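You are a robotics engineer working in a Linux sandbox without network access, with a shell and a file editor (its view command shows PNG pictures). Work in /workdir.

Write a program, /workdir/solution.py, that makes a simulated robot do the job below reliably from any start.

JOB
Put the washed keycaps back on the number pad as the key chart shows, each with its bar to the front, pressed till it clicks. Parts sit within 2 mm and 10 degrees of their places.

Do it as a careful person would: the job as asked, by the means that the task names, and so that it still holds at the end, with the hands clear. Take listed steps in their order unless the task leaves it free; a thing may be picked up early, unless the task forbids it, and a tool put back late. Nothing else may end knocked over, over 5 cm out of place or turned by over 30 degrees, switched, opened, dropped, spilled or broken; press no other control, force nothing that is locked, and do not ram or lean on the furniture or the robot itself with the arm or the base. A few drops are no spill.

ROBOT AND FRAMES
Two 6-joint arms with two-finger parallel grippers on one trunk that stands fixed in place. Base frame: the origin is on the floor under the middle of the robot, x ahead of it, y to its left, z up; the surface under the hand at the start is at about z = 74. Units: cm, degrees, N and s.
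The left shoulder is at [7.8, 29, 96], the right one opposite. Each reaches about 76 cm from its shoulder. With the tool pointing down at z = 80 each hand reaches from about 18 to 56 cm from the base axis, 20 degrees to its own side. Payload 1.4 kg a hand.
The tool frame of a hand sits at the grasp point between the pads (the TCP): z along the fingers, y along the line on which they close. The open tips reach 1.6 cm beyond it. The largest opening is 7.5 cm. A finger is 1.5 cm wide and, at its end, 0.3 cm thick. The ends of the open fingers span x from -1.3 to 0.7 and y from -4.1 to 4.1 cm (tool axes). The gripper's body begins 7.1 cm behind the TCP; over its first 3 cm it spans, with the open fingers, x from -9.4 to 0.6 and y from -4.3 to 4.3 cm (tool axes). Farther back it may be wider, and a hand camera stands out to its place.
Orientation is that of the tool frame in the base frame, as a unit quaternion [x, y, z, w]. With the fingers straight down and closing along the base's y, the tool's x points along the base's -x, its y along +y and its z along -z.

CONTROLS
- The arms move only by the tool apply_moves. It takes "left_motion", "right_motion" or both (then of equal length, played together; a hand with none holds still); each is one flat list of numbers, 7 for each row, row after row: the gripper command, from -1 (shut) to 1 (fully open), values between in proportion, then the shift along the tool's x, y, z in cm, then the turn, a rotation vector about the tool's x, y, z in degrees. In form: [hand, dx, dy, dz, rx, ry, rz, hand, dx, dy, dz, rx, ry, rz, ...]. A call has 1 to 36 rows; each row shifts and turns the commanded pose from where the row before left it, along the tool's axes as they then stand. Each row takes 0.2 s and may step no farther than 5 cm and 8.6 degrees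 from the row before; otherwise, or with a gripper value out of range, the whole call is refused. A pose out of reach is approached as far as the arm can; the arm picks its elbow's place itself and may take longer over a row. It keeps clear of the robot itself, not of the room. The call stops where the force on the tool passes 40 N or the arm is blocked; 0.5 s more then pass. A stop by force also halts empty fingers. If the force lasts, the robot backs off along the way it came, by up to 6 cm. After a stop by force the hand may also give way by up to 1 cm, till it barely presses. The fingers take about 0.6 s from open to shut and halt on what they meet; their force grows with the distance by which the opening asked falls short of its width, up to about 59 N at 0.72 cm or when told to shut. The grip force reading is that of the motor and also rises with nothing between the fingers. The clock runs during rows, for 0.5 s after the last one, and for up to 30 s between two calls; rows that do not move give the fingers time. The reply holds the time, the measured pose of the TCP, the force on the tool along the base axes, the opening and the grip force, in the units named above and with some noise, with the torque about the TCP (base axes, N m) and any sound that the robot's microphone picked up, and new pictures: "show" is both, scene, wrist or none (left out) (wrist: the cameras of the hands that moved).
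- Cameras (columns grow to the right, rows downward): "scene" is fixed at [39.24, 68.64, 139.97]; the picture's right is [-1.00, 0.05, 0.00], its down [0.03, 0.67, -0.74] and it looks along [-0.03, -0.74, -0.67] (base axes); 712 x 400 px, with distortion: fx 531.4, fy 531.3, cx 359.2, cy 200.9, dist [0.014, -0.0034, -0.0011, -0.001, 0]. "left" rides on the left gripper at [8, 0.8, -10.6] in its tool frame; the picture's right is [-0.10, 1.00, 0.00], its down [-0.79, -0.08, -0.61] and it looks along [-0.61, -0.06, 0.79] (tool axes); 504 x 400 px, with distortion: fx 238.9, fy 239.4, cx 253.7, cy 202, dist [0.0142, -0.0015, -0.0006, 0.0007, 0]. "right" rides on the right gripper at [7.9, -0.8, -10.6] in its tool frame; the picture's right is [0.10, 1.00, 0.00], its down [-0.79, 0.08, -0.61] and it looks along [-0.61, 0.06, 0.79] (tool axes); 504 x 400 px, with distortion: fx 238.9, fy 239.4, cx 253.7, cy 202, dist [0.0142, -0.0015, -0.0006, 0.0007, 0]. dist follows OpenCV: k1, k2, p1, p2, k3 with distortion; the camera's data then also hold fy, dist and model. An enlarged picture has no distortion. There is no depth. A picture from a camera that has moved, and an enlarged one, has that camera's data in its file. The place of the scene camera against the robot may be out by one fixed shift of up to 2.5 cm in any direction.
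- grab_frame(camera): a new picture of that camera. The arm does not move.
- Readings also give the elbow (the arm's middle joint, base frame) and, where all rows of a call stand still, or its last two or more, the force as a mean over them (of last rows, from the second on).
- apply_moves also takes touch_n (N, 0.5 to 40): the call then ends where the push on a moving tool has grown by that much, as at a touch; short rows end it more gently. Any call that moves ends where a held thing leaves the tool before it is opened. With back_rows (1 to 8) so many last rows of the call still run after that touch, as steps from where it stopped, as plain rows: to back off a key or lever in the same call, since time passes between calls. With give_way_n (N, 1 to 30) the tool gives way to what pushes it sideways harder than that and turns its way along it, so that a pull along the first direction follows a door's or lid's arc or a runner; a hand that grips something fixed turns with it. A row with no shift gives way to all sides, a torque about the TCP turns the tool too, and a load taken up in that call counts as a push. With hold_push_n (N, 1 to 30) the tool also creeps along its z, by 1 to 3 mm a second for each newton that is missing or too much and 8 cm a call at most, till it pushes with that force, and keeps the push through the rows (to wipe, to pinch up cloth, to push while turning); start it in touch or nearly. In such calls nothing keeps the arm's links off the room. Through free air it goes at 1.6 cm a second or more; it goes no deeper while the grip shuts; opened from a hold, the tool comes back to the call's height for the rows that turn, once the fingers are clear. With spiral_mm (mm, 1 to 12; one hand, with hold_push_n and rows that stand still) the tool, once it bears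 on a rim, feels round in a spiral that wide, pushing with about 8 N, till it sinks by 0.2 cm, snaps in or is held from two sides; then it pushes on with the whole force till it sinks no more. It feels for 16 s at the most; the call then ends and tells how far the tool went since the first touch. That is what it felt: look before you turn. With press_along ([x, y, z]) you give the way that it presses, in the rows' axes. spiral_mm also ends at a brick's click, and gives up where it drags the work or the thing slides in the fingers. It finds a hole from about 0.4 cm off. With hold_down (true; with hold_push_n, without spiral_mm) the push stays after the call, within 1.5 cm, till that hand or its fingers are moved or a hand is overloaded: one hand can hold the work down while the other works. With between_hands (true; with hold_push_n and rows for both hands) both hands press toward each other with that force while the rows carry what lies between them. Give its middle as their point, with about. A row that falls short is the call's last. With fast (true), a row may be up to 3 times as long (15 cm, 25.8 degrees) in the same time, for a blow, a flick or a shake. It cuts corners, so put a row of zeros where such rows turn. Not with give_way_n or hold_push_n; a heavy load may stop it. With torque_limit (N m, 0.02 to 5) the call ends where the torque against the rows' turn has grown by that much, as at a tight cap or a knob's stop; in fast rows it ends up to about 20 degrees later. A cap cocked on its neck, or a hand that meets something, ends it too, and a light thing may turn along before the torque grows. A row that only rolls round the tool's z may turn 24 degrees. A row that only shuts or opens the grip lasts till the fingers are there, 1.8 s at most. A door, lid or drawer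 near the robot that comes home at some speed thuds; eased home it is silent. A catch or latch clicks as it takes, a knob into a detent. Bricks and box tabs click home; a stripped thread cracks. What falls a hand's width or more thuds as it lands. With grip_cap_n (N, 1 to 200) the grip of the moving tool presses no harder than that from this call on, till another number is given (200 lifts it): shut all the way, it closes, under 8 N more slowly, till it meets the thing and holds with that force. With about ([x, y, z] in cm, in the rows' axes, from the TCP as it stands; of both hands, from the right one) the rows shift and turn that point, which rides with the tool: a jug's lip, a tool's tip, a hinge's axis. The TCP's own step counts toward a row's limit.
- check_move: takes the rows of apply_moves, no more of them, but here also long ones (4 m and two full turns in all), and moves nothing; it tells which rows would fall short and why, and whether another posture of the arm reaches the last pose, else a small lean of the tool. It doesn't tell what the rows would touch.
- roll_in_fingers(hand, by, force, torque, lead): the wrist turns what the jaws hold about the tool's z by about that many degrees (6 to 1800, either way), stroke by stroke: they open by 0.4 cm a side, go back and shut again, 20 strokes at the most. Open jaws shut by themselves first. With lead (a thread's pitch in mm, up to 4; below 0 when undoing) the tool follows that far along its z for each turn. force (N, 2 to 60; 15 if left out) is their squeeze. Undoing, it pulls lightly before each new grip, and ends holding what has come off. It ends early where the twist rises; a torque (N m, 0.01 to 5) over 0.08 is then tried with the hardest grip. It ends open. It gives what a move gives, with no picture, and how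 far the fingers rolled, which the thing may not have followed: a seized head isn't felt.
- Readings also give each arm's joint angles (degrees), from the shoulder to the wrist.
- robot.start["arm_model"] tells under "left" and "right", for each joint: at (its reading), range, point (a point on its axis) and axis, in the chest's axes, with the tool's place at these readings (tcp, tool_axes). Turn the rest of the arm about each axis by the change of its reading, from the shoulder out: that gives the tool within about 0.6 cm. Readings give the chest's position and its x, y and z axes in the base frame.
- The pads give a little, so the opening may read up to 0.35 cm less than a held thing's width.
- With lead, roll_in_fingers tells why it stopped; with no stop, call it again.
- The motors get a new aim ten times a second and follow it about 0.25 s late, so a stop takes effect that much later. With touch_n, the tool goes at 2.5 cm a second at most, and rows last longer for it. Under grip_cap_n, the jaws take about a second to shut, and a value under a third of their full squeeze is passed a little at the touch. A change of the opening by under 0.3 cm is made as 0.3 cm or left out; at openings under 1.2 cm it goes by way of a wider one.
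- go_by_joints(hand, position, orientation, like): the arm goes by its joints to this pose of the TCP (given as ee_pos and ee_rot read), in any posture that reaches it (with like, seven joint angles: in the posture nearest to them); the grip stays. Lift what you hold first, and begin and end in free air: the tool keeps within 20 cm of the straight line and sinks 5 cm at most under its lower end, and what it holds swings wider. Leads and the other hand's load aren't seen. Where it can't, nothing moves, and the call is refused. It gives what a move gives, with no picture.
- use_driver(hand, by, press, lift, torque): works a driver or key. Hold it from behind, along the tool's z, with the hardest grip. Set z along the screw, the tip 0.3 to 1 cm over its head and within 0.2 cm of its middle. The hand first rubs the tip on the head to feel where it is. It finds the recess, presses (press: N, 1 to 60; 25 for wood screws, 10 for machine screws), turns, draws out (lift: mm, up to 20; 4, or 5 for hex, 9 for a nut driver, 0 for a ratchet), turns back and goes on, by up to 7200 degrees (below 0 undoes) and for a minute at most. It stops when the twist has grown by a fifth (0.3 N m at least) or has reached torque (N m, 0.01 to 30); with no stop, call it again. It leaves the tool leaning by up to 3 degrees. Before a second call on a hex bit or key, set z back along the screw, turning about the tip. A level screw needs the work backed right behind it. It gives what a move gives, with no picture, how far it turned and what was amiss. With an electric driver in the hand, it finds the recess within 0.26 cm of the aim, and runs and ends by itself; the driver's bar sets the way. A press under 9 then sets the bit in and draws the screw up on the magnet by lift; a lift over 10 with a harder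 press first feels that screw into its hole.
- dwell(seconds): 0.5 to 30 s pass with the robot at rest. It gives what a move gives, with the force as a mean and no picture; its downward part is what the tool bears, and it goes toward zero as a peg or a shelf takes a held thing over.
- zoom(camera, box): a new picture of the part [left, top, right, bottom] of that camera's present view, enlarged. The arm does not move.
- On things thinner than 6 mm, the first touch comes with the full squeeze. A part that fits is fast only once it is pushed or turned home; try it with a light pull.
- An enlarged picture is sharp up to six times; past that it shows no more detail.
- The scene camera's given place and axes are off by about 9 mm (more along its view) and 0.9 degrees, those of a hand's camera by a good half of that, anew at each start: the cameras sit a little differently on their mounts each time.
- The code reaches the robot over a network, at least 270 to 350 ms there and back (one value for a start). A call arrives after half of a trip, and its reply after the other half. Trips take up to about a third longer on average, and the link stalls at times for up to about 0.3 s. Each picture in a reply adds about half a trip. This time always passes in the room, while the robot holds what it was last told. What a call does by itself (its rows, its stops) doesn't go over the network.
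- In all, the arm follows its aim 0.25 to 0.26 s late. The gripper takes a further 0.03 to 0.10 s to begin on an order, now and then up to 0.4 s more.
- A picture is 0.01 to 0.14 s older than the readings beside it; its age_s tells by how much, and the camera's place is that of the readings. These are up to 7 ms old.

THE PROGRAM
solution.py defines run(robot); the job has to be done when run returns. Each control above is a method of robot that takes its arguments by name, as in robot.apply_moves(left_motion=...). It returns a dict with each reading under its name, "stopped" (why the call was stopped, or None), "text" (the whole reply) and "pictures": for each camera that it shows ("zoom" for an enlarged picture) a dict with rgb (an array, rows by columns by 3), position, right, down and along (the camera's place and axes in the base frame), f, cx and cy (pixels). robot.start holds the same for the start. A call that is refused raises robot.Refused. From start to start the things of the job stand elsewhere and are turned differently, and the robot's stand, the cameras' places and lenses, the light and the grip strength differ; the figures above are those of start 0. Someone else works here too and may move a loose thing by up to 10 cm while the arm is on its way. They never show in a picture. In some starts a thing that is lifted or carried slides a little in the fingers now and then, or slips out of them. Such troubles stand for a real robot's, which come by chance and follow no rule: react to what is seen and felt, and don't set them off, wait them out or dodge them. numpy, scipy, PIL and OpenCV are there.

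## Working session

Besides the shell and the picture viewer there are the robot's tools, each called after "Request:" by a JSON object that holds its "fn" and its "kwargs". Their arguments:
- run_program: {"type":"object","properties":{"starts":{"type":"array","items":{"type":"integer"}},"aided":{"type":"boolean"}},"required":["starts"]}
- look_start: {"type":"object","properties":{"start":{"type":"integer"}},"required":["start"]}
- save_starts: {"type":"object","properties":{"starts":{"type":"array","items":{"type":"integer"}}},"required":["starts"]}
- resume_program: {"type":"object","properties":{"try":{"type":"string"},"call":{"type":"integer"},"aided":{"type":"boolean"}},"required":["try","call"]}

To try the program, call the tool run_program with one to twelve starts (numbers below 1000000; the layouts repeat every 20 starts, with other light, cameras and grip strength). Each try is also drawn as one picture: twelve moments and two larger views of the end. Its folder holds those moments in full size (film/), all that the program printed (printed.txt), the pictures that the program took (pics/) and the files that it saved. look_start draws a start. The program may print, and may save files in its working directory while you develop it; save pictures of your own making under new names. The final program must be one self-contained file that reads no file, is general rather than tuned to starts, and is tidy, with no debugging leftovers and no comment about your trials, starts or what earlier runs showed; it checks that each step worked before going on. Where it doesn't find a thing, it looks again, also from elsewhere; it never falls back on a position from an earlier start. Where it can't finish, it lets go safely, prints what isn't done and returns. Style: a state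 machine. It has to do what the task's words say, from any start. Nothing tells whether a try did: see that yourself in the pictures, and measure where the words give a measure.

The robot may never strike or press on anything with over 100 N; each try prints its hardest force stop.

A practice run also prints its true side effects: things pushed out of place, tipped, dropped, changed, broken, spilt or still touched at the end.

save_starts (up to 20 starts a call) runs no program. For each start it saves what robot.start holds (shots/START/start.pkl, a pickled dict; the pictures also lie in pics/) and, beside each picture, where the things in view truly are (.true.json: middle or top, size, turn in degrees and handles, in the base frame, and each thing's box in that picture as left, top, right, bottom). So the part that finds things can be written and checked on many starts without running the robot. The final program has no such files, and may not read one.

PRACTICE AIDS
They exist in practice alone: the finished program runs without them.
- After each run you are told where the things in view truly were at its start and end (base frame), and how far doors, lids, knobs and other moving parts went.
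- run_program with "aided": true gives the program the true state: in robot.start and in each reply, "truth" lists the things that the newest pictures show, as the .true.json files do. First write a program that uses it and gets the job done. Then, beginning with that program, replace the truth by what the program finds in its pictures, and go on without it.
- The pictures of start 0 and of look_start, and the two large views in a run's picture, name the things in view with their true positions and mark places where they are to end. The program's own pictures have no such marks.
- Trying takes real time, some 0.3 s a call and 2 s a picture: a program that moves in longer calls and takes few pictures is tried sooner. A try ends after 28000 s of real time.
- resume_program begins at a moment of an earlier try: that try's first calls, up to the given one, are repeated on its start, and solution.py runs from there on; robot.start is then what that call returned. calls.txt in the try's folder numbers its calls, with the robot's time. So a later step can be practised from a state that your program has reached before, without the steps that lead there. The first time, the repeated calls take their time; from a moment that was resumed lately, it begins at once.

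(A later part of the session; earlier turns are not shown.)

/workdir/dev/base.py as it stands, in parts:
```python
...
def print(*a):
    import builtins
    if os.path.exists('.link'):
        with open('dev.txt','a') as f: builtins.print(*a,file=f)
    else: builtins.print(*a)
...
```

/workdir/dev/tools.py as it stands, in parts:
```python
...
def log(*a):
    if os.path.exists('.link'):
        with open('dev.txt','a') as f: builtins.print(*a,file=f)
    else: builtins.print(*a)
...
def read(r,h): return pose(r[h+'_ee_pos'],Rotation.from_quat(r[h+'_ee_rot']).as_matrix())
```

```bash
cd /workdir; cat src/30_vision.py dev/tools.py dev/lib.py dev/build0.sh
```

```text
# ---------------------------------------------------------------- pictures

class Picture:
    """An undistorted picture. Poses handed to its methods lead into the camera's frame."""

    def __init__(self, shot):
        self.f, self.centre = shot['f'], np.array([shot['cx'], shot['cy']])
        self.matrix = np.array([[self.f, 0, shot['cx']], [0, self.f, shot['cy']], [0, 0, 1]])
        rgb = np.ascontiguousarray(shot['rgb'])
        if shot.get('dist') is not None:
            lens = self.matrix.copy()
            lens[1, 1] = shot.get('fy', self.f)
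            rgb = cv2.undistort(rgb, lens, np.array(shot['dist'], float), None, self.matrix)
        self.rgb = rgb.astype(np.float32)
        self.size = np.array(rgb.shape[1::-1])
        axes = np.array([shot['right'], shot['down'], shot['along']]).T
        self.place = pose(shot['position'], Rotation.from_matrix(axes).as_matrix())

    def pixels(self, points):
        return points[..., :2] / np.maximum(points[..., 2:], 0.1) * self.f + self.centre

    def inside(self, uv, border=0):
        return np.all((uv >= border) & (uv <= self.size - 1 - border), -1)

    def on_plane(self, T, uv, z):
        """Where the pixels' rays meet the plane at height z of the frame T."""
        back = inv(T)
        rays = np.concatenate([(uv - self.centre) / self.f, np.ones(uv.shape[:-1] + (1,))], -1) @ back[:3, :3].T
        return back[:3, 3] + rays * (z - back[2, 3]) / np.minimum(rays[..., 2:], -1e-3)

    def colours(self, uv, image=None):
        uv = uv.astype(np.float32)
        return cv2.remap(self.rgb if image is None else image, uv[..., 0], uv[..., 1], cv2.INTER_CUBIC,
                         borderMode=cv2.BORDER_REPLICATE)

    def outline(self, T, corners, step):
        """Marks along the silhouette of a convex thing."""
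        uv = self.pixels(apply(T, corners)).astype(np.float32)
        return edge_marks(corners[cv2.convexHull(uv, clockwise=True, returnPoints=False)[:, 0]], ANY, step)

    def normals(self, T, marks):
        """The marks' pixels, and the directions in the picture that lead to their inner sides."""
        uv = self.pixels(apply(T, marks[:, :3]))
        along = self.pixels(apply(T, marks[:, :3] + 0.01 * marks[:, 3:6])) - uv
        return uv, along[:, ::-1] * [1, -1] / np.maximum(norm(along, axis=1), 1e-9)[:, None]

    def visible(self, T, marks, bodies):
        """The marks that lie in the picture and behind none of the bodies (given in the marks' frame)."""
        marks = marks[self.inside(self.pixels(apply(T, marks[:, :3])), 4)]
        if not len(bodies) or not len(marks):
            return marks
        planes = np.asarray(bodies, np.float32)
        here = planes[..., :3] @ marks[:, :3].T.astype(np.float32) + planes[..., 3:]
        change = (planes[..., :3] @ inv(T)[:3, 3] + planes[..., 3]).astype(np.float32)[..., None] - here
        cross = -here / np.where(change == 0, 1e-9, change)
        enters, leaves = np.where(change < 0, cross, 0).max(1), np.where(change >= 0, cross, 1).min(1)
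        return marks[~(np.maximum(enters, 0) + 1e-4 < np.minimum(leaves, 1)).any(0)]

    def edges(self, uv, normals, kinds, reach):
        """Offset along each normal to the best edge of its kind, and that edge's strength."""
        at = np.arange(-reach - 2, reach + 2.01, 0.5)
        line = uv[:, None] + at[:, None] * normals[:, None]
        profile = sum(self.colours(line + (k * normals[:, ::-1] * [1, -1])[:, None]) for k in (-1, 0, 1)) / 3
        slope = profile[:, 4:] - profile[:, :-4] + profile[:, 3:-1] - profile[:, 1:-3]
        s, at = contrast(slope, kinds), at[2:-2]
        peak = (s[:, 1:-1] >= s[:, :-2]) & (s[:, 1:-1] > s[:, 2:])
        rating = np.where(peak, s[:, 1:-1], 0) * np.exp(-0.5 * (at[1:-1] / (0.8 * reach)) ** 2)
        best, rows = rating.argmax(1) + 1, np.arange(len(uv))
        before, top, after = (s[rows, best + k] for k in (-1, 0, 1))
        fine = np.clip(0.5 * (before - after) / np.minimum(before - 2 * top + after, -1e-6), -1, 1)
        return at[best] + 0.5 * fine, np.where(rating.max(1) > 0, top, 0)

    def slide(self, T, marks, reach):
        """The pose T shifted across the view by up to reach cm to where the marks suit the picture best."""
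        if len(marks) < 10:
            return T
        depth = apply(T, marks[:, :3])[:, 2].mean()
        step = max(1, int(round(0.035 * self.f / depth)))
        smooth = cv2.GaussianBlur(np.log(self.rgb + 20), (0, 0), 0.6 * step + 0.3)
        gx, gy = (cv2.Sobel(smooth, -1, *d, scale=step / 4) for d in ((1, 0), (0, 1)))
        marks = marks[np.linspace(0, len(marks) - 1, min(len(marks), 260)).astype(int)]
        uv, normals = self.normals(T, marks)
        count = int(reach * self.f / depth / step) + 1
        span = np.arange(-count, count + 1) * step
        score = np.zeros((len(span), len(span)))
        for (u, v), n, kind in zip(np.round(uv).astype(int), normals.astype(np.float32), marks[:, 6].astype(int)):
            window = np.ix_(np.clip(v + span, 0, self.size[1] - 1), np.clip(u + span, 0, self.size[0] - 1))
            slope = (gx[window] * n[0] + gy[window] * n[1]).reshape(1, -1, 3)
            score += np.clip(contrast(slope, np.array([kind])), -0.25, 0.25).reshape(score.shape) * (0.5 if kind == ANY else 1)
        row, column = np.unravel_index(score.argmax(), score.shape)
        return shifted(T, np.array([span[column], span[row], 0]) * depth / self.f)

    def fit(self, T, marks_at, prior, spread, reach=0.15):
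        """Refine a pose on the picture's edges. Gives the pose, the share of marks met and the covariance."""
        weight = np.diag(1.0 / np.square(spread))
        share, hessian, marks = 0.0, weight, None
        for k, part in enumerate((1, 0.8, 0.6, 0.4, 0.25, 0, 0, 0)):
            if k in (0, 4):
                marks = marks_at(T)
            if len(marks) < 10:
                return T, 0.0, inv(weight)
            uv, normals = self.normals(T, marks)
            X, kinds = apply(T, marks[:, :3]), marks[:, 6].astype(int)
            pixels = max(2.0, np.ceil(part * reach * self.f / X[:, 2].mean()))
            miss, strength = self.edges(uv, normals, kinds, pixels)
            pull = np.c_[normals, -(normals * X[:, :2]).sum(1) / X[:, 2]] * self.f / X[:, 2:] @ T[:3, :3]
            J = np.c_[pull, np.radians(np.cross(marks[:, :3], pull)), np.array([0, -1, 1, -1])[kinds]]
            sure = np.clip((strength - 4) / 16, 0, 1)
            step = np.zeros(7)
            for _ in range(3):
                w = sure / (1 + np.square((miss - J @ step) / max(0.6, pixels / 4))) ** 2 / 0.5 ** 2
                hessian = J.T @ (J * w[:, None]) + np.pad(weight, (0, 1)) + np.diag([0] * 6 + [20])
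                step = np.linalg.solve(hessian, J.T @ (w * miss) + np.r_[weight @ twist_of(inv(T) @ prior), 0])
            T = T @ twist(step)
            met = (np.abs(miss - J @ step) < 1.0) & (strength > 6)
            share = met[kinds != ANY].mean() if np.sum(kinds != ANY) >= 10 else met.mean()
        return T, share, inv(hessian)[:6, :6]


def contrast(slope, kinds):
    """Edge strength from colour slopes (marks by steps by 3): signed by kind, or of any sign and hue."""
    grey = slope.mean(2)
    either = np.sqrt(grey ** 2 + 6 * np.square(slope - grey[..., None]).mean(2))
    return np.where((kinds == ANY)[:, None], either, np.einsum('nkc,nc->nk', slope, CHANNEL[kinds]))


def fit_cap(picture, key, guess, others, spread, search):
    """Fit a cap near a guess. others: bodies in the camera's frame that may hide parts of it."""
    def marks_at(T):
        marks = np.vstack([legend_marks(key), picture.outline(T, cap_corners(key), 0.06)])
        return picture.visible(T, marks, others @ T)
    start = picture.slide(guess, marks_at(guess), search) if search else guess
    return picture.fit(start, marks_at, guess, spread)


def fit_pad(picture, guess, seated, others, spread, search):
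    """Fit the pad near a guess. seated: the caps on it, with their poses in its frame."""
    bare = [pose(SPOT[key]) for key in CHART if key not in seated]
    own = np.array([body @ inv(T) for T in bare for body in SWITCH_BODIES]
                   + [cap_body(key) @ inv(T) for key, T in seated.items()])
    tops = np.array([cap_body(key, -0.01) @ inv(T) for key, T in seated.items()]).reshape(-1, 6, 4)
    fixed = np.vstack([PLATE_MARKS] + [moved_marks(T, SWITCH_MARKS) for T in bare])
    prints = np.vstack([np.zeros((0, 7))] + [moved_marks(T, legend_marks(key)[::2]) for key, T in seated.items()])

    def marks_at(T):
        low = np.vstack([fixed, picture.outline(T, PAD_CORNERS, 0.2)])
        return np.vstack([picture.visible(T, low, np.vstack([own, others @ T])),
                          picture.visible(T, prints, np.vstack([tops, others @ T]))])
    start = picture.slide(guess, marks_at(guess), search) if search else guess
    return picture.fit(start, marks_at, guess, spread)


import pickle, os, glob, builtins, time
np.set_printoptions(precision=2,suppress=True,linewidth=200)
def log(*a):
    if os.path.exists('.link'):
        with open('dev.txt','a') as f: builtins.print(*a,file=f)
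    else: builtins.print(*a)
def sheet(ims,n,out='/workdir/v/m.png',scale=1,labels=None):
    H=max(i.shape[0] for i in ims);W=max(i.shape[1] for i in ims);T=[]
    for k,i in enumerate(ims):
        t=np.zeros((H,W,3),np.uint8);t[:i.shape[0],:i.shape[1]]=np.clip(i if i.ndim==3 else i[...,None],0,255)
        t=cv2.resize(t,None,fx=scale,fy=scale,interpolation=cv2.INTER_AREA)
        if labels is not None: cv2.putText(t,str(labels[k]),(2,12),0,0.45,(255,255,0),1)
        T.append(t)
    while len(T)%n:T.append(T[0]*0)
    cv2.imwrite(out,np.vstack([np.hstack(T[i:i+n]) for i in range(0,len(T),n)])[...,::-1])
def draw(v,T,P,col=(0,255,0),im=None,s=1):
    if im is None: im=cv2.resize(np.clip(v.rgb*1.3,0,255).astype(np.uint8),None,fx=s,fy=s,interpolation=cv2.INTER_CUBIC)
    for u in (v.pixels(apply(T,P[:,:3]))+.5)*s-.5:
        if np.abs(u).max()<5000: cv2.circle(im,tuple(np.round(u*16).astype(int)),8,col,-1,cv2.LINE_AA,4)
    return im
def read(r,h): return pose(r[h+'_ee_pos'],Rotation.from_quat(r[h+'_ee_rot']).as_matrix())
import glob as _g
for _f in sorted(_g.glob('/workdir/src/[0-9]*.py'))+['/workdir/dev/tools.py']: exec(compile(open(_f).read(),_f,'exec'))
cd /workdir; cat src/[0-3]*.py dev/tools.py dev/arm0.py - > solution.py
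```

```bash
cd /workdir; cat dev/arm0.py; cat dev/vis0.py
```

```text
NONE=np.zeros((0,6,4))
LAG=np.array([.28,1.0,.6,.55,.5,.45])
class Arm:
    def __init__(s,robot,hand):
        s.robot,s.hand=robot,hand;s.chain=Chain(robot.start,hand);s.reply=robot.start
        T=read(robot.start,hand);s.q=s.chain.angles(T);s.aim=s.q.copy();s.grip=1.0;s.offset=np.zeros(6)
        s.full=Picture(robot.start['pictures'][hand]);s.given=inv(T)@s.full.place;s.mount=s.given.copy();s.opening=7.5;s.hist=[]
    @property
    def tool(s): return s.chain.tool(s.q+s.offset)
    def send(s,path,grips=None,**k):
        rows=[];A=s.chain.tool(s.aim)
        for i,q in enumerate(path):
            B=s.chain.tool(q);rows+=[s.grip if grips is None else grips[i],*twist_of(inv(A)@B)];A=B
        s.reply=r=s.robot.apply_moves(**{s.hand+'_motion':[float(x) for x in rows]},show='none',**k)
        s.aim=np.array(path[-1]);s.q=s.chain.angles(read(r,s.hand));s.opening=r[s.hand+'_opening']
        if r['stopped']: s.aim=s.q.copy()
        s.hist.append(('move',np.array(path),s.q.copy(),{a:b for a,b in r.items() if a not in('pictures','text','truth')}))
        extra=[l for l in r['text'].split('\n') if not l.startswith(('left_','right_','chest','clock','left joints','right joints','truth'))]
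        if extra:log('   TEXT',extra)
        return r
    def line(s,a,b,step=4.,rot=8.):
        n=1
        while True:
            P=[a+(b-a)*k/n for k in range(n+1)];Ts=[s.chain.tool(q) for q in P]
            d=np.array([twist_of(inv(A)@B) for A,B in zip(Ts,Ts[1:])])
            if norm(d[:,:3],axis=1).max()<=step and norm(d[:,3:],axis=1).max()<=rot:return P[1:]
            n+=1
    def go(s,T,step=4.,gain=1.,**k):
        q=s.chain.angles(T)-s.offset;assert np.isfinite(q).all(),T
        e=q-s.q;aim=np.where(np.abs(e)>.08,q+gain*LAG*np.sign(e),s.aim)
        r=s.send(s.line(s.aim,aim,step),**k);log('  go',T[:3,3],'miss',s.tool[:3,3]-T[:3,3],s.q-q,'F',r[s.hand+'_force'])
        return r
    def fingers(s,opening,n=3,**k):
        s.grip=opening/3.75-1;return s.send([s.aim]*n,**k)
    def look(s,point,z):
        u=s.full.pixels(apply(inv(s.tool@s.mount),point));half=s.full.size/z/2;u=np.clip(u,half,s.full.size-half)
        shot=s.robot.zoom(camera=s.hand,box=[int(a) for a in np.r_[u-half,u+half]])['pictures']['zoom'];p=Picture(shot)
        s.q=s.chain.angles(p.place@inv(s.given));p.world=s.tool@s.mount;p.fingers=finger_bodies(s.opening)@s.mount
        s.hist.append(('look',shot,s.q.copy(),s.offset.copy(),s.opening))
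        return p
    def calibrate(s):
        p=s.look(apply(s.tool,[0,0,0]),2.6);mk=finger_marks(s.opening);res=[]
        for dz in (-1.2,-.4,.4,1.2):
            T=p.slide(shifted(inv(s.given),[0,0,dz]),mk,1.2);res.append(p.fit(T,lambda T:mk,inv(s.given),[2,2,2,.3,.3,.3]))
        T,sh,_=max(res,key=lambda r:r[1]);s.mount=inv(T);log('mount',twist_of(s.given@T),sh)
    def anchor(s,camera):
        s.offset=s.chain.angles(camera@inv(s.mount))-s.q
def truth(r,key):
    for t in r.get('truth',[]):
        if t['name'].startswith(key):return t['centre'],t['yaw'],t['tilt']
def see_pad(a,PAD,seated={},z=2.2,at=None,search=.5,extra=NONE):
    p=a.look(apply(PAD,[0,0,2]) if at is None else at,z)
    T,sh,cov=fit_pad(p,inv(p.world)@PAD,seated,np.vstack([p.fingers,extra]),[1,1,1,2,2,2],search)
    a.anchor(PAD@inv(T));p.world=a.tool@a.mount;return p,T,sh
def first_pad(a,PAD):
    p=a.look(apply(PAD,[0,0,2]),1.6);res=[]
    for dz in (-1,0,1):
      for yaw in (-3,0,3):
        res.append(fit_pad(p,shifted(inv(p.world)@PAD@flat_pose(0,0,0,yaw),[0,0,dz]),{},p.fingers,[2,2,2,4,4,4],2.5))
    T,sh,_=max(res,key=lambda r:r[1]);a.anchor(PAD@inv(T));log('first pad',sh,a.offset)
    p,T,sh=see_pad(a,PAD);log('pad',sh,a.offset)
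def see_cap(a,key,C,search=.8,z=4.5):
    p=a.look(apply(C,[0,0,.5]),z);T,sh,cov=fit_cap(p,key,inv(p.world)@C,p.fingers,[1,1,1,2,2,10],search)
    return p.world@T,sh
def grasp(side,tilt,height):
    """tool pose in the cap's frame"""
    R=pointing(side,tilt);low=R@np.array([.54*np.sign(tilt),0,1.55]);mid=R@np.array([.54*np.clip(tilt/25,-1,1)*.6,0,1.55])
    return pose([-mid[0],-mid[1],height-low[2]],R)
def pick(a,key,C,G,force=25):
    a.grip=3.2/3.75-1
    a.go(shifted(C@G,[0,0,3]));C,sh=see_cap(a,key,C,1.2,4);log('cap',C[:3,3],yaw_of(C),lean_of(C),sh)
    a.go(shifted(C@G,[0,0,1.2]));C,sh=see_cap(a,key,C,.5,5);log('cap',C[:3,3],yaw_of(C),lean_of(C),sh)
    for i in range(4):
        a.go(C@G,step=.5);C,sh=see_cap(a,key,C,.4,5);e=twist_of(inv(C@G)@a.tool);log('cap',C[:3,3],yaw_of(C),lean_of(C),sh,'off',e)
        if norm(e[:3])<.15:break
    r=a.fingers(0,6,grip_cap_n=force);log('shut',a.opening,r[a.hand+'_grasp_force'])
    C,sh=see_cap(a,key,C,.4,5);H=inv(a.tool)@C;log('held',twist_of(G@H),sh)
    a.go(shifted(a.tool,[0,0,3.5]));C,sh=see_cap(a,key,a.tool@H,.3,5);H=inv(a.tool)@C;log('held',twist_of(G@H),sh,a.opening)
    return H
def both(a,key,H,PAD,seated={},z=3):
    p,T,sh=see_pad(a,PAD,seated,z,apply(a.tool@H,[0,0,0]),.4,cap_body(key,.1)[None]@inv(H)@a.mount)
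    U,sh2,_=fit_cap(p,key,inv(a.mount)@H,p.fingers,[.3,.3,.3,5,5,5],.3)
    rel=inv(T)@U;return a.mount@U,twist_of(pose(-SPOT[key])@rel),round(sh,2),round(sh2,2)

def true_pad(robot,h='left'):
    c,yaw,_=truth(robot.grab_frame(camera='scene'),'number');return flat_pose(c[0],c[1],74,yaw)
def restore(robot,hand,run):
    h,mount,given=pickle.load(open(glob.glob(f'/workdir/runs/{run}*/log.pkl')[0],'rb'))[:3]
    st=pickle.load(open('/workdir/shots/0/start.pkl','rb'))
    now=robot.start;robot.start=dict(st,**{k:v for k,v in now.items() if k.startswith(('left_','right_'))})
    a=Arm(robot,hand);robot.start=now;a.mount,a.given=mount,given;a.offset=[e for e in h if e[0]=='look'][min(3,len(h))][3];a.opening=now[hand+'_opening'];a.grip=a.opening/3.75-1
    return a,h
exec(open('/workdir/dev/base.py').read());exec(open('/workdir/dev/kin.py').read())
import glob
from scipy.optimize import least_squares
PITCH=1.905
KEYS={'lock':(0,0),'slash':(1,0),'star':(2,0),'minus':(3,0),'seven':(0,1),'eight':(1,1),'nine':(2,1),'plus':(3,1.5),'four':(0,2),'five':(1,2),'six':(2,2),'one':(0,3),'two':(1,3),'three':(2,3),'enter':(3,3.5),'zero':(.5,4),'dot':(2,4)}
SPOT={k:np.array([(c-1.5)*PITCH,(2-r)*PITCH]) for k,(c,r) in KEYS.items()}
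GRID=np.array(list(SPOT.values()))
inv=np.linalg.inv
def app(T,P): return P@T[:3,:3].T+T[:3,3]
def twist(x): return pose(x[:3],Rot.from_rotvec(x[3:6]).as_matrix())
class View:
    def __init__(s,p):
        s.f=p['f'];s.c=np.array([p['cx'],p['cy']]);s.rgb=p['rgb']
        s.K=np.array([[s.f,0,s.c[0]],[0,s.f,s.c[1]],[0,0,1]])
        if 'dist' in p:
            K=s.K.copy();K[1,1]=p['fy'];s.rgb=cv2.undistort(s.rgb,K,np.array(p['dist'],float),None,s.K)
        s.img=s.rgb.astype(np.float32)
        s.T=pose(p['position'],Rot.from_matrix(np.array([p['right'],p['down'],p['along']]).T).as_matrix())
    def px(s,X): return X[...,:2]/X[...,2:]*s.f+s.c
    def ray(s,uv): return np.concatenate([(uv-s.c)/s.f,np.ones(uv.shape[:-1]+(1,))],-1)
    def ground(s,uv,z):
        d=s.ray(uv)@s.T[:3,:3].T;return s.T[:3,3]+d*((z-s.T[2,3])/d[...,2:])
def measure(v,uv,n,w,R):
    """w: (N,3) colour weights, signed along n; all-zero row = any edge"""
    k=np.arange(-R-2,R+2.01,0.5);t=np.stack([-n[:,1],n[:,0]],1)
    prof=0
    for o in (-1.5,-.5,.5,1.5):
        g=(uv[:,None]+k[None,:,None]*n[:,None]+o*t[:,None]).astype(np.float32)
        prof=prof+cv2.remap(v.img,g[...,0],g[...,1],cv2.INTER_CUBIC,borderMode=cv2.BORDER_REPLICATE)/4
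    d=(prof[:,4:]-prof[:,:-4])+(prof[:,3:-1]-prof[:,1:-3]);k=k[2:-2]
    any_=~w.any(1)
    dc=d-d.mean(2,keepdims=True)
    s=np.where(any_[:,None],np.sqrt(d.mean(2)**2+6*(dc**2).mean(2)),np.einsum('nkc,nc->nk',d,w))
    peak=(s[:,1:-1]>=s[:,:-2])&(s[:,1:-1]>s[:,2:])
    sc=np.where(peak,s[:,1:-1],0)*np.exp(-.5*(k[1:-1]/(R*.8))**2)
    i=sc.argmax(1)+1;a=np.arange(len(i))
    l,m,r=s[a,i-1],s[a,i],s[a,i+1]
    off=k[i]+0.5*np.clip(.5*(l-r)/np.minimum(l-2*m+r,-1e-6),-1,1)
    return off,np.where(sc.max(1)>0,m,0)
def ring(hx,hy,r,z,n=4):
    a=np.linspace(0,np.pi/2,n)
    return np.concatenate([np.c_[sx*(hx-r)+r*np.cos(a+k*np.pi/2),sy*(hy-r)+r*np.sin(a+k*np.pi/2),a*0+z] for k,(sx,sy) in enumerate([(1,1),(-1,1),(-1,-1),(1,-1)])])
def red_blobs(v):
    i=cv2.GaussianBlur(v.img,(0,0),0.8)+6
    red=np.log(i[...,0]/np.maximum(i[...,1],i[...,2]));m=(red>0.4)&(i[...,1]<1.35*i[...,2])
    n,l,st,c=cv2.connectedComponentsWithStats(m.astype(np.uint8))
    H,W=m.shape;a=st[1:,4];ok=(a>=4)&(st[1:,0]>0)&(st[1:,1]>0)&(st[1:,0]+st[1:,2]<W)&(st[1:,1]+st[1:,3]<H)
    if ok.sum()<3:return c[:0]
    ok&=a>0.35*np.median(a[ok])
    return c[1:][ok]
def pad_init(v,guess=None):
    uv=red_blobs(v);xy=v.ground(uv,75.3)[:,:2];best=(-1,)
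    mid=np.argsort(np.linalg.norm(xy-np.median(xy,0),axis=1))[:2]
    for yaw in (np.arange(0,360,4) if guess is None else guess+np.arange(-10,11,2)):
      for sc in (.85,1,1.15):
        G=GRID@rv([0,0,yaw])[:2,:2].T*sc
        for i in mid:
            D=np.linalg.norm((G[None,:,None]-G[:,None,None]+xy[i])-xy[None,None],axis=3)
            s=np.exp(-(D.min(1)/.45)**2).sum(1);j=s.argmax()
            if s[j]>best[0]:best=(s[j],D[j].argmin(0),D[j].min(0))
    _,idx,d=best;ok=d<.7
    for it in range(3):
        _,r,t=cv2.solvePnP(np.c_[GRID,GRID[:,0]*0+1.25][idx[ok]],uv[ok],v.K,None,flags=cv2.SOLVEPNP_SQPNP)
        T=pose(t[:,0],cv2.Rodrigues(r)[0]);D=np.linalg.norm(v.px(app(T,np.c_[GRID,GRID[:,0]*0+1.25]))[:,None]-uv,axis=2)
        idx=D.argmin(0);ok=D.min(0)<.25*v.f/t[2,0]
    return T,ok.sum(),len(ok)
def draw(v,T,P,col=(0,255,0),im=None,s=2):
    if im is None: im=cv2.resize(np.clip(v.img*1.5,0,255).astype(np.uint8),None,fx=s,fy=s,interpolation=cv2.INTER_CUBIC)
    for u in (v.px(app(T,P))+.5)*s-.5:
        if np.abs(u).max()<5000: cv2.circle(im,tuple(np.round(u*16).astype(int)),10,col,-1,cv2.LINE_AA,4)
    return im
def planes(V):
    from scipy.spatial import ConvexHull
    return ConvexHull(V).equations
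def hidden(eye,P,bodies):
    out=np.zeros(len(P),bool)
    for E in bodies:
        a=P@E[:,:3].T+E[:,3];b=(eye@E[:,:3].T+E[:,3])-a
        with np.errstate(all='ignore'): t=-a/b
        lo=np.where(b<0,t,0).max(1);hi=np.where(b>0,t,1).min(1)
        out|=np.maximum(lo,0)+1e-4<np.minimum(hi,1)
    return out
def seg_samples(v,T,V,segs,step=4):
    uv=v.px(app(T,V));S=[]
    for i,j,k in segs:
        L=np.linalg.norm(uv[i]-uv[j]);n=int((L-3)//step)
        for l in (np.arange(n)-(n-1)/2)*step/max(L,1e-6)+.5:S.append((i,j,l,k))
    S=np.array(S).reshape(-1,4);return S[:,0].astype(int),S[:,1].astype(int),S[:,2],S[:,3].astype(int)
def sil(v,T,V,off,k):
    uv=v.px(app(T,V));h=cv2.convexHull(uv.astype(np.float32),returnPoints=False,clockwise=True)[:,0]
    return [(a+off,b+off,k) for a,b in zip(h,np.roll(h,-1))]
def geom(v,T,V,i,j,l):
    a=v.px(app(T,V[i]));b=v.px(app(T,V[j]));P=V[i]+(V[j]-V[i])*l[:,None]
    t=(b-a)/np.linalg.norm(b-a,axis=1)[:,None]
    return P,v.px(app(T,P)),np.stack([t[:,1],-t[:,0]],1)   # n points inside for CCW (seen from the eye) loops
def rect(hx,hy,z): return np.array([[hx,hy,z],[-hx,hy,z],[-hx,-hy,z],[hx,-hy,z]])
def loop(off,n,k): return [(off+i,off+(i+1)%n,k) for i in range(n)]
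```

```bash
cd /workdir; cat runs/006_start20/calls.txt | cut -c1-200 | tail -40; tail -50 runs/006_start20/dev.txt | cut -c1-220; echo; cat runs/007_start20/dev.txt | cut -c1-220; tail -32 solution.py
```

```text
28 36.3 s apply_moves
29 36.7 s zoom
30 38.3 s apply_moves
31 38.6 s zoom
32 40.2 s apply_moves
33 40.5 s zoom
34 41.7 s apply_moves
35 42.1 s zoom
36 43.6 s apply_moves
37 44.1 s zoom
38 46.5 s apply_moves
39 46.8 s zoom
40 48.0 s apply_moves
41 48.4 s zoom
42 49.6 s apply_moves
43 50.0 s zoom
44 51.2 s apply_moves
45 51.5 s zoom
46 52.8 s apply_moves
47 53.1 s zoom
48 54.6 s apply_moves
49 54.9 s zoom
50 56.1 s apply_moves
51 56.4 s zoom
52 57.7 s apply_moves
53 58.0 s zoom
54 59.4 s apply_moves
55 59.8 s zoom
56 61.3 s apply_moves
57 61.6 s zoom
58 63.0 s apply_moves
59 63.3 s zoom
60 64.9 s apply_moves
61 65.3 s zoom
62 66.9 s apply_moves
63 67.2 s zoom
64 69.3 s apply_moves
65 70.8 s apply_moves
66 71.0 s grab_frame
67 71.5 s zoom
  go [35. 40. 90.] miss [-0.26  0.37 -0.29] [ 0.44  0.39  0.28 -0.15  0.64  0.1 ] F [-0.3, -0.4, 0.4]
mount [ 0.14 -0.11 -0.13  0.18  0.72 -0.21] 1.0
  go [45.  7. 83.] miss [ 0.35 -0.35 -0.11] [-0.18  0.11 -0.04 -1.14  0.11 -0.22] F [-1.1, 1.2, -0.2]
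first pad 0.9547413793103449 [ 0.82  3.05 -4.6   4.22  0.36 -0.13]
pad 0.9784714747039828 [ 0.8   3.08 -4.66  4.27  0.38 -0.14]
  go [40.1  17.72 79.09] miss [-0.01  0.03 -0.05] [ 0.15  0.07  0.02 -0.02 -0.22 -0.08] F [2.9, -0.9, -0.8]
cap [41.08 17.76 74.02] -67.82124466683612 1.0878551024045955 0.9444444444444444
  go [40.92 17.67 77.31] miss [ 0.12 -0.01 -0.2 ] [ 0.12  0.45 -0.18 -0.33 -0.2   0.24] F [-3.0, 1.3, 0.5]
cap [41.01 17.77 73.82] -68.04904122252836 1.1521543973883823 0.8518518518518519
  go [40.85 17.68 75.91] miss [-0.21  0.12 -0.19] [ 0.03  0.16  0.28 -0.02  0.09 -0.17] F [-0.1, -0.2, 1.0]
cap [40.97 17.74 73.75] -68.12984753579707 1.2982932646269492 0.7592592592592593 off [ 0.09  0.21  0.12 -0.37  0.03 -0.14]
  go [40.82 17.66 75.84] miss [-0.23  0.14 -0.18] [ 0.1   0.02  0.49 -0.28 -0.06  0.15] F [-1.3, -0.3, -0.3]
cap [40.89 17.68 73.84] -68.17365743754084 0.5108027777510866 1.0 off [ 0.08  0.23  0.26 -0.47  1.19  0.12]
  go [40.71 17.59 75.93] miss [-0.23  0.13 -0.12] [ 0.02  0.1   0.16  0.26  0.14 -0.18] F [1.3, -0.1, -1.3]
cap [40.95 17.5  73.86] -68.84694614989755 1.08343514796277 0.7407407407407407 off [ 0.17  0.33  0.05 -0.7  -0.6  -0.72]
  go [40.79 17.42 75.95] miss [ 0.04  0.19 -0.08] [ 0.29  0.13  0.01 -0.09 -0.02  0.17] F [-1.8, -0.6, 0.1]
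cap [40.94 17.65 73.72] -68.13129346175054 1.383665163154826 0.7222222222222222 off [-0.07 -0.01 -0.01  0.25 -0.28  0.55]
shut 1.59 22.3
held [-0.02 -0.02  0.1  -0.16  0.06  0.77] 0.7222222222222222
  go [40.8  17.53 79.31] miss [0.08 0.01 0.1 ] [ 0.06 -0.18  0.03 -0.1   0.01  0.02] F [1.2, -0.9, -1.9]
held [-0.01 -0.01  0.08 -0.16 -0.14  0.5 ] 0.7037037037037037 1.59
  go [52.1   4.03 79.  ] miss [ 0.02 -0.04 -0.02] [-0.02 -0.43  0.91 -0.82 -0.01  0.04] F [-4.6, 3.7, -0.8]
H 3.0 rel [-0.    0.25  3.13 -0.11 -0.36 -0.1 ] 0.97 0.87 inhand [ 0.    0.02  0.06 -0.31 -0.31  0.3 ] F [-4.6, 3.7, -0.8] 1.58 ([52.6, 4.0, 77.9], -90.0, 2)
  go [52.07  4.04 78.53] miss [-0.32  0.14 -0.48] [-0.12  0.39  0.28  0.24  0.36 -0.39] F [4.5, -1.6, -1.1]
H 2.5 rel [-0.19 -0.57  1.93 -0.29  0.44 -0.07] 0.97 0.89 inhand [-0.01 -0.06  0.13  0.28 -0.36  0.15] F [4.5, -1.6, -1.1] 1.58 ([51.9, 4.2, 76.6], -90.0, 2)
  go [52.16  4.02 78.46] miss [0.09 0.07 0.03] [ 0.16 -0.05  0.03 -0.12 -0.2   0.26] F [-7.1, 3.8, 0.5]
H 2.5 rel [ 0.24  0.08  2.61  0.13  0.25 -0.25] 0.95 0.89 inhand [-0.01 -0.05  0.12  0.26  0.02  0.3 ] F [-7.1, 3.8, 0.5] 1.58 ([52.5, 3.8, 77.4], -90.0, 2)
  go [52.16  4.03 78.27] miss [-0.07  0.08 -0.2 ] [ 0.09  0.46 -0.49  0.44 -0.19  0.1 ] F [2.6, -1.6, -1.0]
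H 2.3 rel [-0.11 -0.12  1.97 -0.54  0.11 -0.02] 0.97 0.91 inhand [-0.01 -0.06  0.13  0.23 -0.    0.23] F [2.6, -1.6, -1.0] 1.58 ([52.3, 4.1, 76.7], -90.0, 2)
  go [52.17  4.03 78.06] miss [-0.16 -0.09 -0.29] [-0.19  0.21  0.22 -0.18  0.07 -0.  ] F [5.2, -2.9, 0.0]
H 2.1 rel [-0.04 -0.11  1.77 -0.26 -0.05 -0.34] 0.97 0.93 inhand [-0.01 -0.05  0.13  0.3  -0.09  0.2 ] F [5.2, -2.9, 0.0] 1.58 ([52.3, 4.1, 76.5], -90.0, 2)
  go [52.16  4.03 77.86] miss [-0.02 -0.04  0.27] [ 0.03 -0.23 -0.15  0.34 -0.21 -0.16] F [-1.4, 0.2, -1.5]
H 1.9 rel [ 0.06  0.    2.12 -0.12 -0.31  0.15] 0.97 0.91 inhand [-0.01 -0.06  0.13  0.29 -0.17  0.22] F [-1.4, 0.2, -1.5] 1.58 ([52.4, 4.0, 76.8], -89.0, 2)
  go [52.17  4.03 77.66] miss [-0.02  0.   -0.11] [ 0.01 -0.03  0.32 -0.31 -0.04 -0.1 ] F [1.7, -0.8, 4.0]
H 1.7 rel [ 0.   -0.09  1.71  0.21 -0.09 -0.14] 0.97 0.91 inhand [-0.01 -0.07  0.12  0.44 -0.09  0.08] F [1.7, -0.8, 4.0] 1.58 ([52.4, 4.1, 76.4], -89.0, 2)
  go [52.18  4.03 77.46] miss [-0.12  0.04  0.23] [ 0.   -0.19 -0.17  0.63 -0.08 -0.02] F [-4.5, 2.9, 0.5]
H 1.5 rel [ 0.01 -0.08  1.72 -0.21  0.2  -0.03] 0.97 0.96 inhand [-0.02 -0.07  0.12  0.43 -0.01  0.14] F [-4.5, 2.9, 0.5] 1.58 ([52.4, 4.1, 76.4], -89.0, 2)
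H 1.3 rel [ 0.02 -0.08  1.72 -0.2   0.13 -0.07] 0.97 0.93 inhand [-0.01 -0.07  0.12  0.42 -0.07  0.11] F [-4.8, 2.9, 1.9] 1.58 ([52.4, 4.1, 76.4], -89.0, 2)
H 1.1 rel [ 0.02 -0.08  1.71 -0.23  0.04 -0.12] 0.97 0.91 inhand [-0.01 -0.07  0.12  0.39 -0.17  0.05] F [-2.0, 1.1, 2.6] 1.58 ([52.4, 4.1, 76.4], -89.0, 2)
H 0.9 rel [ 0.02 -0.1   1.72 -0.42  0.08 -0.1 ] 0.97 0.94 inhand [-0.01 -0.09  0.14  0.22 -0.14  0.08] F [-1.2, 0.5, 4.1] 1.58 ([52.4, 4.1, 76.4], -89.0, 2)
H 0.6 rel [ 0.03 -0.08  1.7  -0.36 -0.08 -0.16] 0.97 0.94 inhand [-0.01 -0.07  0.12  0.23 -0.28  0.03] F [2.1, -1.5, 5.9] 1.58 ([52.4, 4.1, 76.4], -89.0, 2)
H 0.3 rel [ 0.03 -0.08  1.7  -0.35  0.04 -0.24] 0.96 0.93 inhand [-0.01 -0.07  0.13  0.24 -0.16 -0.07] F [-0.7, 1.0, 5.6] 1.58 ([52.4, 4.1, 76.4], -89.0, 2)
H 0 rel [ 0.03 -0.1   1.71 -0.53  0.08 -0.06] 0.97 0.94 inhand [-0.02 -0.09  0.14  0.06 -0.12  0.12] F [-0.7, 0.3, 6.9] 1.58 ([52.4, 4.1, 76.4], -89.0, 2)
H -0.5 rel [ 0.03 -0.09  1.7  -0.56 -0.15 -0.2 ] 0.96 0.91 inhand [-0.01 -0.08  0.13  0.02 -0.34 -0.02] F [-3.0, 1.7, 8.4] 1.58 ([52.4, 4.0, 76.4], -89.0, 2)
H -1 rel [ 0.03 -0.08  1.7  -0.58 -0.09 -0.12] 0.97 0.94 inhand [-0.01 -0.08  0.12 -0.01 -0.27  0.06] F [0.1, -0.3, 9.6] 1.58 ([52.4, 4.0, 76.4], -89.0, 2)
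H -1.5 rel [ 0.04 -0.08  1.69 -0.44 -0.11 -0.23] 0.97 0.91 inhand [-0.01 -0.07  0.12  0.1  -0.29 -0.05] F [-1.8, 0.1, 11.6] 1.58 ([52.4, 4.0, 76.4], -89.0, 2)
H -2.2 rel [ 0.03 -0.09  1.7  -0.54 -0.08 -0.21] 0.97 0.93 inhand [-0.01 -0.08  0.13  0.   -0.25 -0.02] F [-2.9, 1.4, 13.4] 1.58 ([52.4, 4.0, 76.4], -89.0, 2)
H -3 rel [ 0.03 -0.09  1.7  -0.45  0.   -0.27] 0.96 0.93 inhand [-0.01 -0.08  0.13  0.07 -0.18 -0.09] F [-0.5, 0.7, 15.1] 1.58 ([52.4, 4.0, 76.4], -89.0, 2)
  go [52.05  4.04 81.17] miss [-0.14  0.18 -0.59] [-0.02  0.67 -0.    0.09  0.39 -0.13] F [-3.2, 1.9, -0.8]
([52.4, 4.1, 76.4], -89.0, 0)

0 [52.04, 3.12, 77.82] [-5.9, 2.4, 16.8] 1.58 ([52.4, 4.0, 76.4], -89.0, 2) ([48.6, 5.0, 74.7], -90.0, 0) []
1 [52.05, 3.14, 77.78] [-5.5, 3.4, 18.7] 1.58 ([52.4, 4.0, 76.4], -89.0, 2) ([48.6, 5.0, 74.7], -90.0, 0) []
2 [52.1, 3.15, 77.71] [-7.5, 4.8, 20.8] 1.58 ([52.4, 4.0, 76.4], -90.0, 2) ([48.6, 5.0, 74.7], -90.0, 0) []
3 [52.03, 3.05, 77.53] [-10.1, 4.5, 22.8] 1.61 ([52.4, 4.0, 76.4], -90.0, 1) ([48.6, 5.0, 74.7], -90.0, 0) []
4 [52.19, 3.21, 77.38] [-9.3, 4.8, 24.7] 1.64 ([52.4, 4.0, 76.4], -90.0, 1) ([48.6, 5.0, 74.7], -90.0, 0) []
5 [52.2, 3.24, 77.73] [0.0, -1.7, 0.4] 1.69 ([52.4, 4.1, 76.6], -90.0, 10) ([48.5, 5.0, 74.7], -90.0, 0) ['stops so far: 1, the hardest at 40 N', 'stopped in row 2 (left hand): the force on the tool passed its limit at 4
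    return pose([-mid[0],-mid[1],height-low[2]],R)
def pick(a,key,C,G,force=25):
    a.grip=3.2/3.75-1
    a.go(shifted(C@G,[0,0,3]));C,sh=see_cap(a,key,C,1.2,4);log('cap',C[:3,3],yaw_of(C),lean_of(C),sh)
    a.go(shifted(C@G,[0,0,1.2]));C,sh=see_cap(a,key,C,.5,5);log('cap',C[:3,3],yaw_of(C),lean_of(C),sh)
    for i in range(4):
        a.go(C@G,step=.5);C,sh=see_cap(a,key,C,.4,5);e=twist_of(inv(C@G)@a.tool);log('cap',C[:3,3],yaw_of(C),lean_of(C),sh,'off',e)
        if norm(e[:3])<.15:break
    r=a.fingers(0,6,grip_cap_n=force);log('shut',a.opening,r[a.hand+'_grasp_force'])
    C,sh=see_cap(a,key,C,.4,5);H=inv(a.tool)@C;log('held',twist_of(G@H),sh)
    a.go(shifted(a.tool,[0,0,3.5]));C,sh=see_cap(a,key,a.tool@H,.3,5);H=inv(a.tool)@C;log('held',twist_of(G@H),sh,a.opening)
    return H
def both(a,key,H,PAD,seated={},z=3):
    p,T,sh=see_pad(a,PAD,seated,z,apply(a.tool@H,[0,0,0]),.4,cap_body(key,.1)[None]@inv(H)@a.mount)
    U,sh2,_=fit_cap(p,key,inv(a.mount)@H,p.fingers,[.3,.3,.3,5,5,5],.3)
    rel=inv(T)@U;return a.mount@U,twist_of(pose(-SPOT[key])@rel),round(sh,2),round(sh2,2)

def true_pad(robot,h='left'):
    c,yaw,_=truth(robot.grab_frame(camera='scene'),'number');return flat_pose(c[0],c[1],74,yaw)
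def restore(robot,hand,run):
    h,mount,given=pickle.load(open(glob.glob(f'/workdir/runs/{run}*/log.pkl')[0],'rb'))[:3]
    st=pickle.load(open('/workdir/shots/0/start.pkl','rb'))
    now=robot.start;robot.start=dict(st,**{k:v for k,v in now.items() if k.startswith(('left_','right_'))})
    a=Arm(robot,hand);robot.start=now;a.mount,a.given=mount,given;a.offset=[e for e in h if e[0]=='look'][min(3,len(h))][3];a.opening=now[hand+'_opening'];a.grip=a.opening/3.75-1
    return a,h
def run(robot):
    L,h=restore(robot,'left','005')
    P=np.array([38.1,15.6,74.8]);L.grip=1
    try:
        for yaw,tilt,back in [(15,10,1),(15,35,1),(-20,30,1),(50,30,1),(-75,25,0),(85,20,0)]:
            L.go(pose(P+[0,0,3]-turn([0,0,yaw])@[back,0,0],pointing(yaw,tilt)));L.look(P,5)
    finally: pickle.dump((L.hist,L.mount,L.given),open('log.pkl','wb'))
```

```bash
cd /workdir; cat dev/ba_cap2.py dev/legends.py dev/mklegends.py; cat runs/008_start0/dev.txt | cut -c1-200 | tail -40
```

```text
exec(open('/workdir/dev/lib.py').read())
np.set_printoptions(precision=3)
D0=dict(hb=.9,rb=.12,ht=.68,rt=.12,h=1.08,bz=.05,bx=.05,ex=.9525,hi=.77,ri=.05,boss=.41,zb=.36,hole=.215,zk=0.02,hk=.895)
names=list(D0);x=np.array(list(D0.values()))
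def model(x,n):
    d=dict(zip(names,x));e=EXTRA[n]/.9525*d['ex']
    return np.vstack([rounded(d['hb']+e,d['rb'],0),rounded(d['ht']+e,d['rt'],d['h']-d['bz']),rounded(d['ht']+e-d['bx'],max(.02,d['rt']-d['bx']),d['h']),rounded(d['hi']+e,d['ri'],0),rectangle(d['boss'],d['zb']),rectangle(d['hole'],d['zb'])])
def segs(v,T,V):
    h=cv2.convexHull(v.pixels(apply(T,V[:48])).astype(np.float32),clockwise=True,returnPoints=False)[:,0];S=list(zip(h,np.roll(h,-1),[0]*99))
    eye=inv(T)[:3,3]
    if eye[2]<-2:
        for o,n,k in((48,16,1),(64,4,2),(68,4,3)):S+=[(o+i,o+(i+1)%n,k) for i in range(n)]
    out=[]
    for i,j,k in S:
        n=int(norm(V[i]-V[j])/.03+.5)
        for l in (np.arange(n)+.5)/max(n,1):
            P=V[i]+(V[j]-V[i])*l
            if k>=2 and np.abs((P+(eye-P)*P[2]/(P[2]-eye[2]))[:2]).max()>.72:continue
            out.append((i,j,l,k))
    o=np.array(out);return o[:,0].astype(int),o[:,1].astype(int),o[:,2],o[:,3].astype(int)
def observe(v,T,x,R):
    V=model(x,v.name);i,j,l,k=segs(v,T,V);d=V[j]-V[i];uv,n=v.normals(T,np.c_[V[i]+d*l[:,None],d/norm(d,axis=1)[:,None]])
    off,st=v.edges(uv,n,0*k,R);ok=(st>3)&v.inside(uv,5)
    return [q[ok] for q in (i,j,l,k,uv+n*off[:,None],n)]
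def res(v,T,V,o):
    i,j,l,k,m,n=o;return ((v.pixels(apply(T,V[i]+(V[j]-V[i])*l[:,None]))-m)*n).sum(1)
VS=[]
for n,d,T in pickle.load(open('dev/capviews.pkl','rb')):
    if n in TEAL+('enter',):v=Picture(d);v.name=n;VS.append([v,T])
h,mount,given=pickle.load(open('runs/008_start0/log.pkl','rb'));ch=Chain(pickle.load(open('shots/0/start.pkl','rb')),'left');n0=len(VS)
for e in h:
    if e[0]!='look':continue
    v=Picture(e[1]);v.name='star';W=ch.tool(e[2]+e[3])@mount
    T=inv(W)@pose([38.6,15.9,74.65],turn([0,0,15])@turn([0,102,0]))@pose([0,0,-.55])
    m=(v.rgb[...,2]>1.15*v.rgb[...,0]);c=np.argwhere(m).mean(0)[::-1];X=apply(T,[0,0,.5]);T=shifted(T,np.r_[(c-v.pixels(X))*X[2]/v.f,0])
    T,sh,_=v.fit(T,lambda T:v.outline(T,cap_corners('star'),.05),T,[1,1,1,3,3,3],.3);VS.append([v,T])
for it,R in enumerate([6,6,5,5,4,4,3,3,3,3,3,3]):
    n=len(x);N=n+6*len(VS);H=np.zeros((N,N));g=np.zeros(N);rr=[]
    for q,(v,T) in enumerate(VS):
        V=model(x,v.name);o=observe(v,T,x,R);r=res(v,T,V,o)
        J=np.array([(res(v,T,model(x+1e-4*np.eye(n)[a],v.name),o)-r) for a in range(n)]+[res(v,T@twist(1e-4*e),V,o)-r for e in np.eye(6)]).T/1e-4
        w=1/(1+(r/(R/3 if it<6 else .6))**2);ix=np.r_[:n,n+6*q:n+6*q+6];H[np.ix_(ix,ix)]+=J.T@(J*w[:,None]);g[ix]+=J.T@(w*r);rr.append(np.median(abs(r)))
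    H+=np.eye(N)*.5;H[:n,:n]+=np.eye(n)*300;H[0,0]+=1e10;dx=-np.linalg.solve(H,g);x+=dx[:n]
    for q in range(len(VS)):VS[q][1]=VS[q][1]@twist(dx[n+6*q:n+6*q+6])
print({k:round(float(a),3) for k,a in zip(names,x)},np.round(rr,2))
ims=[]
for v,T in VS[n0:]+VS[:2]:
    i,j,l,k,m,n=observe(v,T,x,3);V=model(x,v.name);v.rgb=200*(v.rgb/200)**.7;c=(v.pixels(apply(T,[0,0,.5]))*2).astype(int)
    ims.append(np.pad(draw(v,T,V[i]+(V[j]-V[i])*l[:,None],s=2),((200,200),(200,200),(0,0)))[c[1]:c[1]+400,c[0]:c[0]+400])
sheet(ims,4)
exec(open('/workdir/dev/vis0.py').read())
VS=pickle.load(open('dev/capviews.pkl','rb'));S=250;HALF=.66;N=int(2*HALF*S);k=0.9/0.912
def rectify(v,T,h):
    a=((np.arange(N)+.5)/S-HALF)/k;X,Y=np.meshgrid(a,-a);uv=v.px(app(T,np.stack([X,Y,X*0+h],-1))).astype(np.float32)
    return cv2.remap(v.img,uv[...,0],uv[...,1],cv2.INTER_CUBIC)
L={};ims=[]
for name in KEYS:
    G=[]
    for i,(n,p,T) in enumerate(VS):
        if n!=name or i in (40,42,43):continue
        r=rectify(View(p),T,1.108);g=r[...,0]
        g=g/np.median(g);g=g-1 if name in('lock','slash','star','minus','plus') else 1-g
        g=np.clip(g/np.percentile(g,98),0,1).astype(np.float32);g[g<.25]=0.25;G.append(g)
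    M=np.mean(G,0)
    for it in range(2):
        Ws=[cv2.findTransformECC(M,g,np.eye(2,3,dtype=np.float32),cv2.MOTION_AFFINE,(3,50,1e-6),None,5)[1] for g in G]
        M=np.mean([cv2.warpAffine(g,W,(N,N),flags=cv2.INTER_LINEAR|cv2.WARP_INVERSE_MAP,borderMode=cv2.BORDER_REPLICATE) for g,W in zip(G,Ws)],0)
    cs,_=cv2.findContours((cv2.resize(M,None,fx=4,fy=4,interpolation=cv2.INTER_CUBIC)>.5).astype(np.uint8),cv2.RETR_LIST,cv2.CHAIN_APPROX_NONE)
    P=[]
    for c in cs:
        if cv2.contourArea(c)<2500:continue
        c=cv2.approxPolyDP(c,6,True)[:,0];P.append(np.c_[(c[:,0]+.5)/S/4-HALF,HALF-(c[:,1]+.5)/S/4])
    P.sort(key=lambda p:p[:,1].mean());b=P[0]
    print(name,len(P),sum(map(len,P)),'bar',b.min(0),b.max(0),(b.min(0)+b.max(0))/2,b.max(0)-b.min(0))
    c=(b.min(0)+b.max(0))/2
    L[name]=[p-c+[0,-.465] for p in P[1:]]
pickle.dump(L,open('dev/legends.pkl','wb'))
import pickle,numpy as np,textwrap,cv2
L=pickle.load(open('/workdir/dev/legends.pkl','rb'))
out="\n\n# Outlines of the printed symbols (ink on the left), as x y pairs in steps of 0.05 mm.\nLEGENDS = {\n"
for k,P in L.items():
    P=[p+[0,.005] for p in P]
    parts=[]
    for p in P:
        area=cv2.contourArea(p.astype(np.float32),True)
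        hole=any(q is not p and cv2.pointPolygonTest(q.astype(np.float32),tuple(map(float,p[0])),False)>0 for q in P)
        if (area>0)==hole:p=p[::-1]
        p=cv2.approxPolyDP((p*200).astype(np.float32),1.3,True)[:,0]
        parts.append(' '.join(str(int(round(a))) for a in p.ravel()))
    lines=textwrap.wrap(' | '.join(parts),100)
    out+=f"    '{k}': "+("\n"+' '*(8+len(k))).join(f"'{l}{' ' if i<len(lines)-1 else ''}'" for i,l in enumerate(lines))+",\n"
open('/workdir/src/25_legends.py','w').write(out+"}\n")
  go [37.13 15.34 77.8 ] miss [-0.36  0.17  0.18] [-0.46 -1.    1.09 -0.1   1.08 -0.52] F [-2.9, 0.5, 0.9]
  go [37.13 15.34 77.8 ] miss [-0.3   0.1   0.26] [-0.5  -0.92  0.68  0.35  0.88 -0.72] F [1.5, -1.6, -1.9]
  go [37.16 15.94 77.8 ] miss [-0.24  0.21  0.23] [-0.37 -1.05  0.98 -0.25  1.14 -0.3 ] F [1.3, -0.6, -0.7]
  go [37.46 14.83 77.8 ] miss [-0.15  0.12  0.08] [-0.19 -0.36  0.47  0.04  0.47 -0.51] F [-2.1, 1.1, 0.4]
  go [38.1 15.6 77.8] miss [-0.37  0.22  0.32] [-0.27 -1.3   1.03  0.12  0.88 -0.43] F [2.9, -0.3, -1.8]
  go [38.1 15.6 77.8] miss [-0.19  0.04  0.1 ] [-0.37 -0.38  0.44  0.12  0.54 -0.55] F [-0.5, 1.1, 1.0]
```

```bash
cd /workdir; cat > /tmp/a.py <<'E'
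exec(open('/workdir/dev/lib.py').read())
h,m,g=pickle.load(open('runs/006_start20/log.pkl','rb'))[:3]
ks=set()
for e in h:
    if e[0]=='move': ks|=set(e[3])
print(ks)
print([e[3].get('stopped') for e in h if e[0]=='move'])
E
python3 /tmp/a.py; ls runs/006_start20 runs/007_start20; cat runs/006_start20/printed.txt | tail -20; cat runs/007_start20/dev.txt | tail -3
```

```text
{'right_force', 'right_opening', 'right_torque', 'left_mean force', 'left_elbow', 'right_joint angles', 'right_ee_pos', 'right_grasp_force', 'left_grasp_force', 'left_force', 'chest position', 'left_ee_pos', 'left_torque', 'left_ee_rot', 'left_joint angles', 'chest axes', 'clock', 'right_mean force', 'left_opening', 'stopped', "left joints allow a turn about the tool's z of", 'right_elbow', 'right_ee_rot'}
[None, None, None, None, None, None, None, None, None, None, None, None, None, None, None, None, None, None, None, None, None, None, None, None, None, None, None, None, None, None, None]
runs/006_start20:
calls.txt
dev.txt
film
film.png
log.pkl
pics
printed.txt
solution.py

runs/007_start20:
calls.txt
dev.txt
film
film.png
pics
printed.txt
solution.py
3 [52.03, 3.05, 77.53] [-10.1, 4.5, 22.8] 1.61 ([52.4, 4.0, 76.4], -90.0, 1) ([48.6, 5.0, 74.7], -90.0, 0) []
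4 [52.19, 3.21, 77.38] [-9.3, 4.8, 24.7] 1.64 ([52.4, 4.0, 76.4], -90.0, 1) ([48.6, 5.0, 74.7], -90.0, 0) []
5 [52.2, 3.24, 77.73] [0.0, -1.7, 0.4] 1.69 ([52.4, 4.1, 76.6], -90.0, 10) ([48.5, 5.0, 74.7], -90.0, 0) ['stops so far: 1, the hardest at 40 N', 'stopped in row 2 (left hand): the force on the tool passed its limit at 40 N (the readings are from after the stop); the commanded pose is now the measured one']
```

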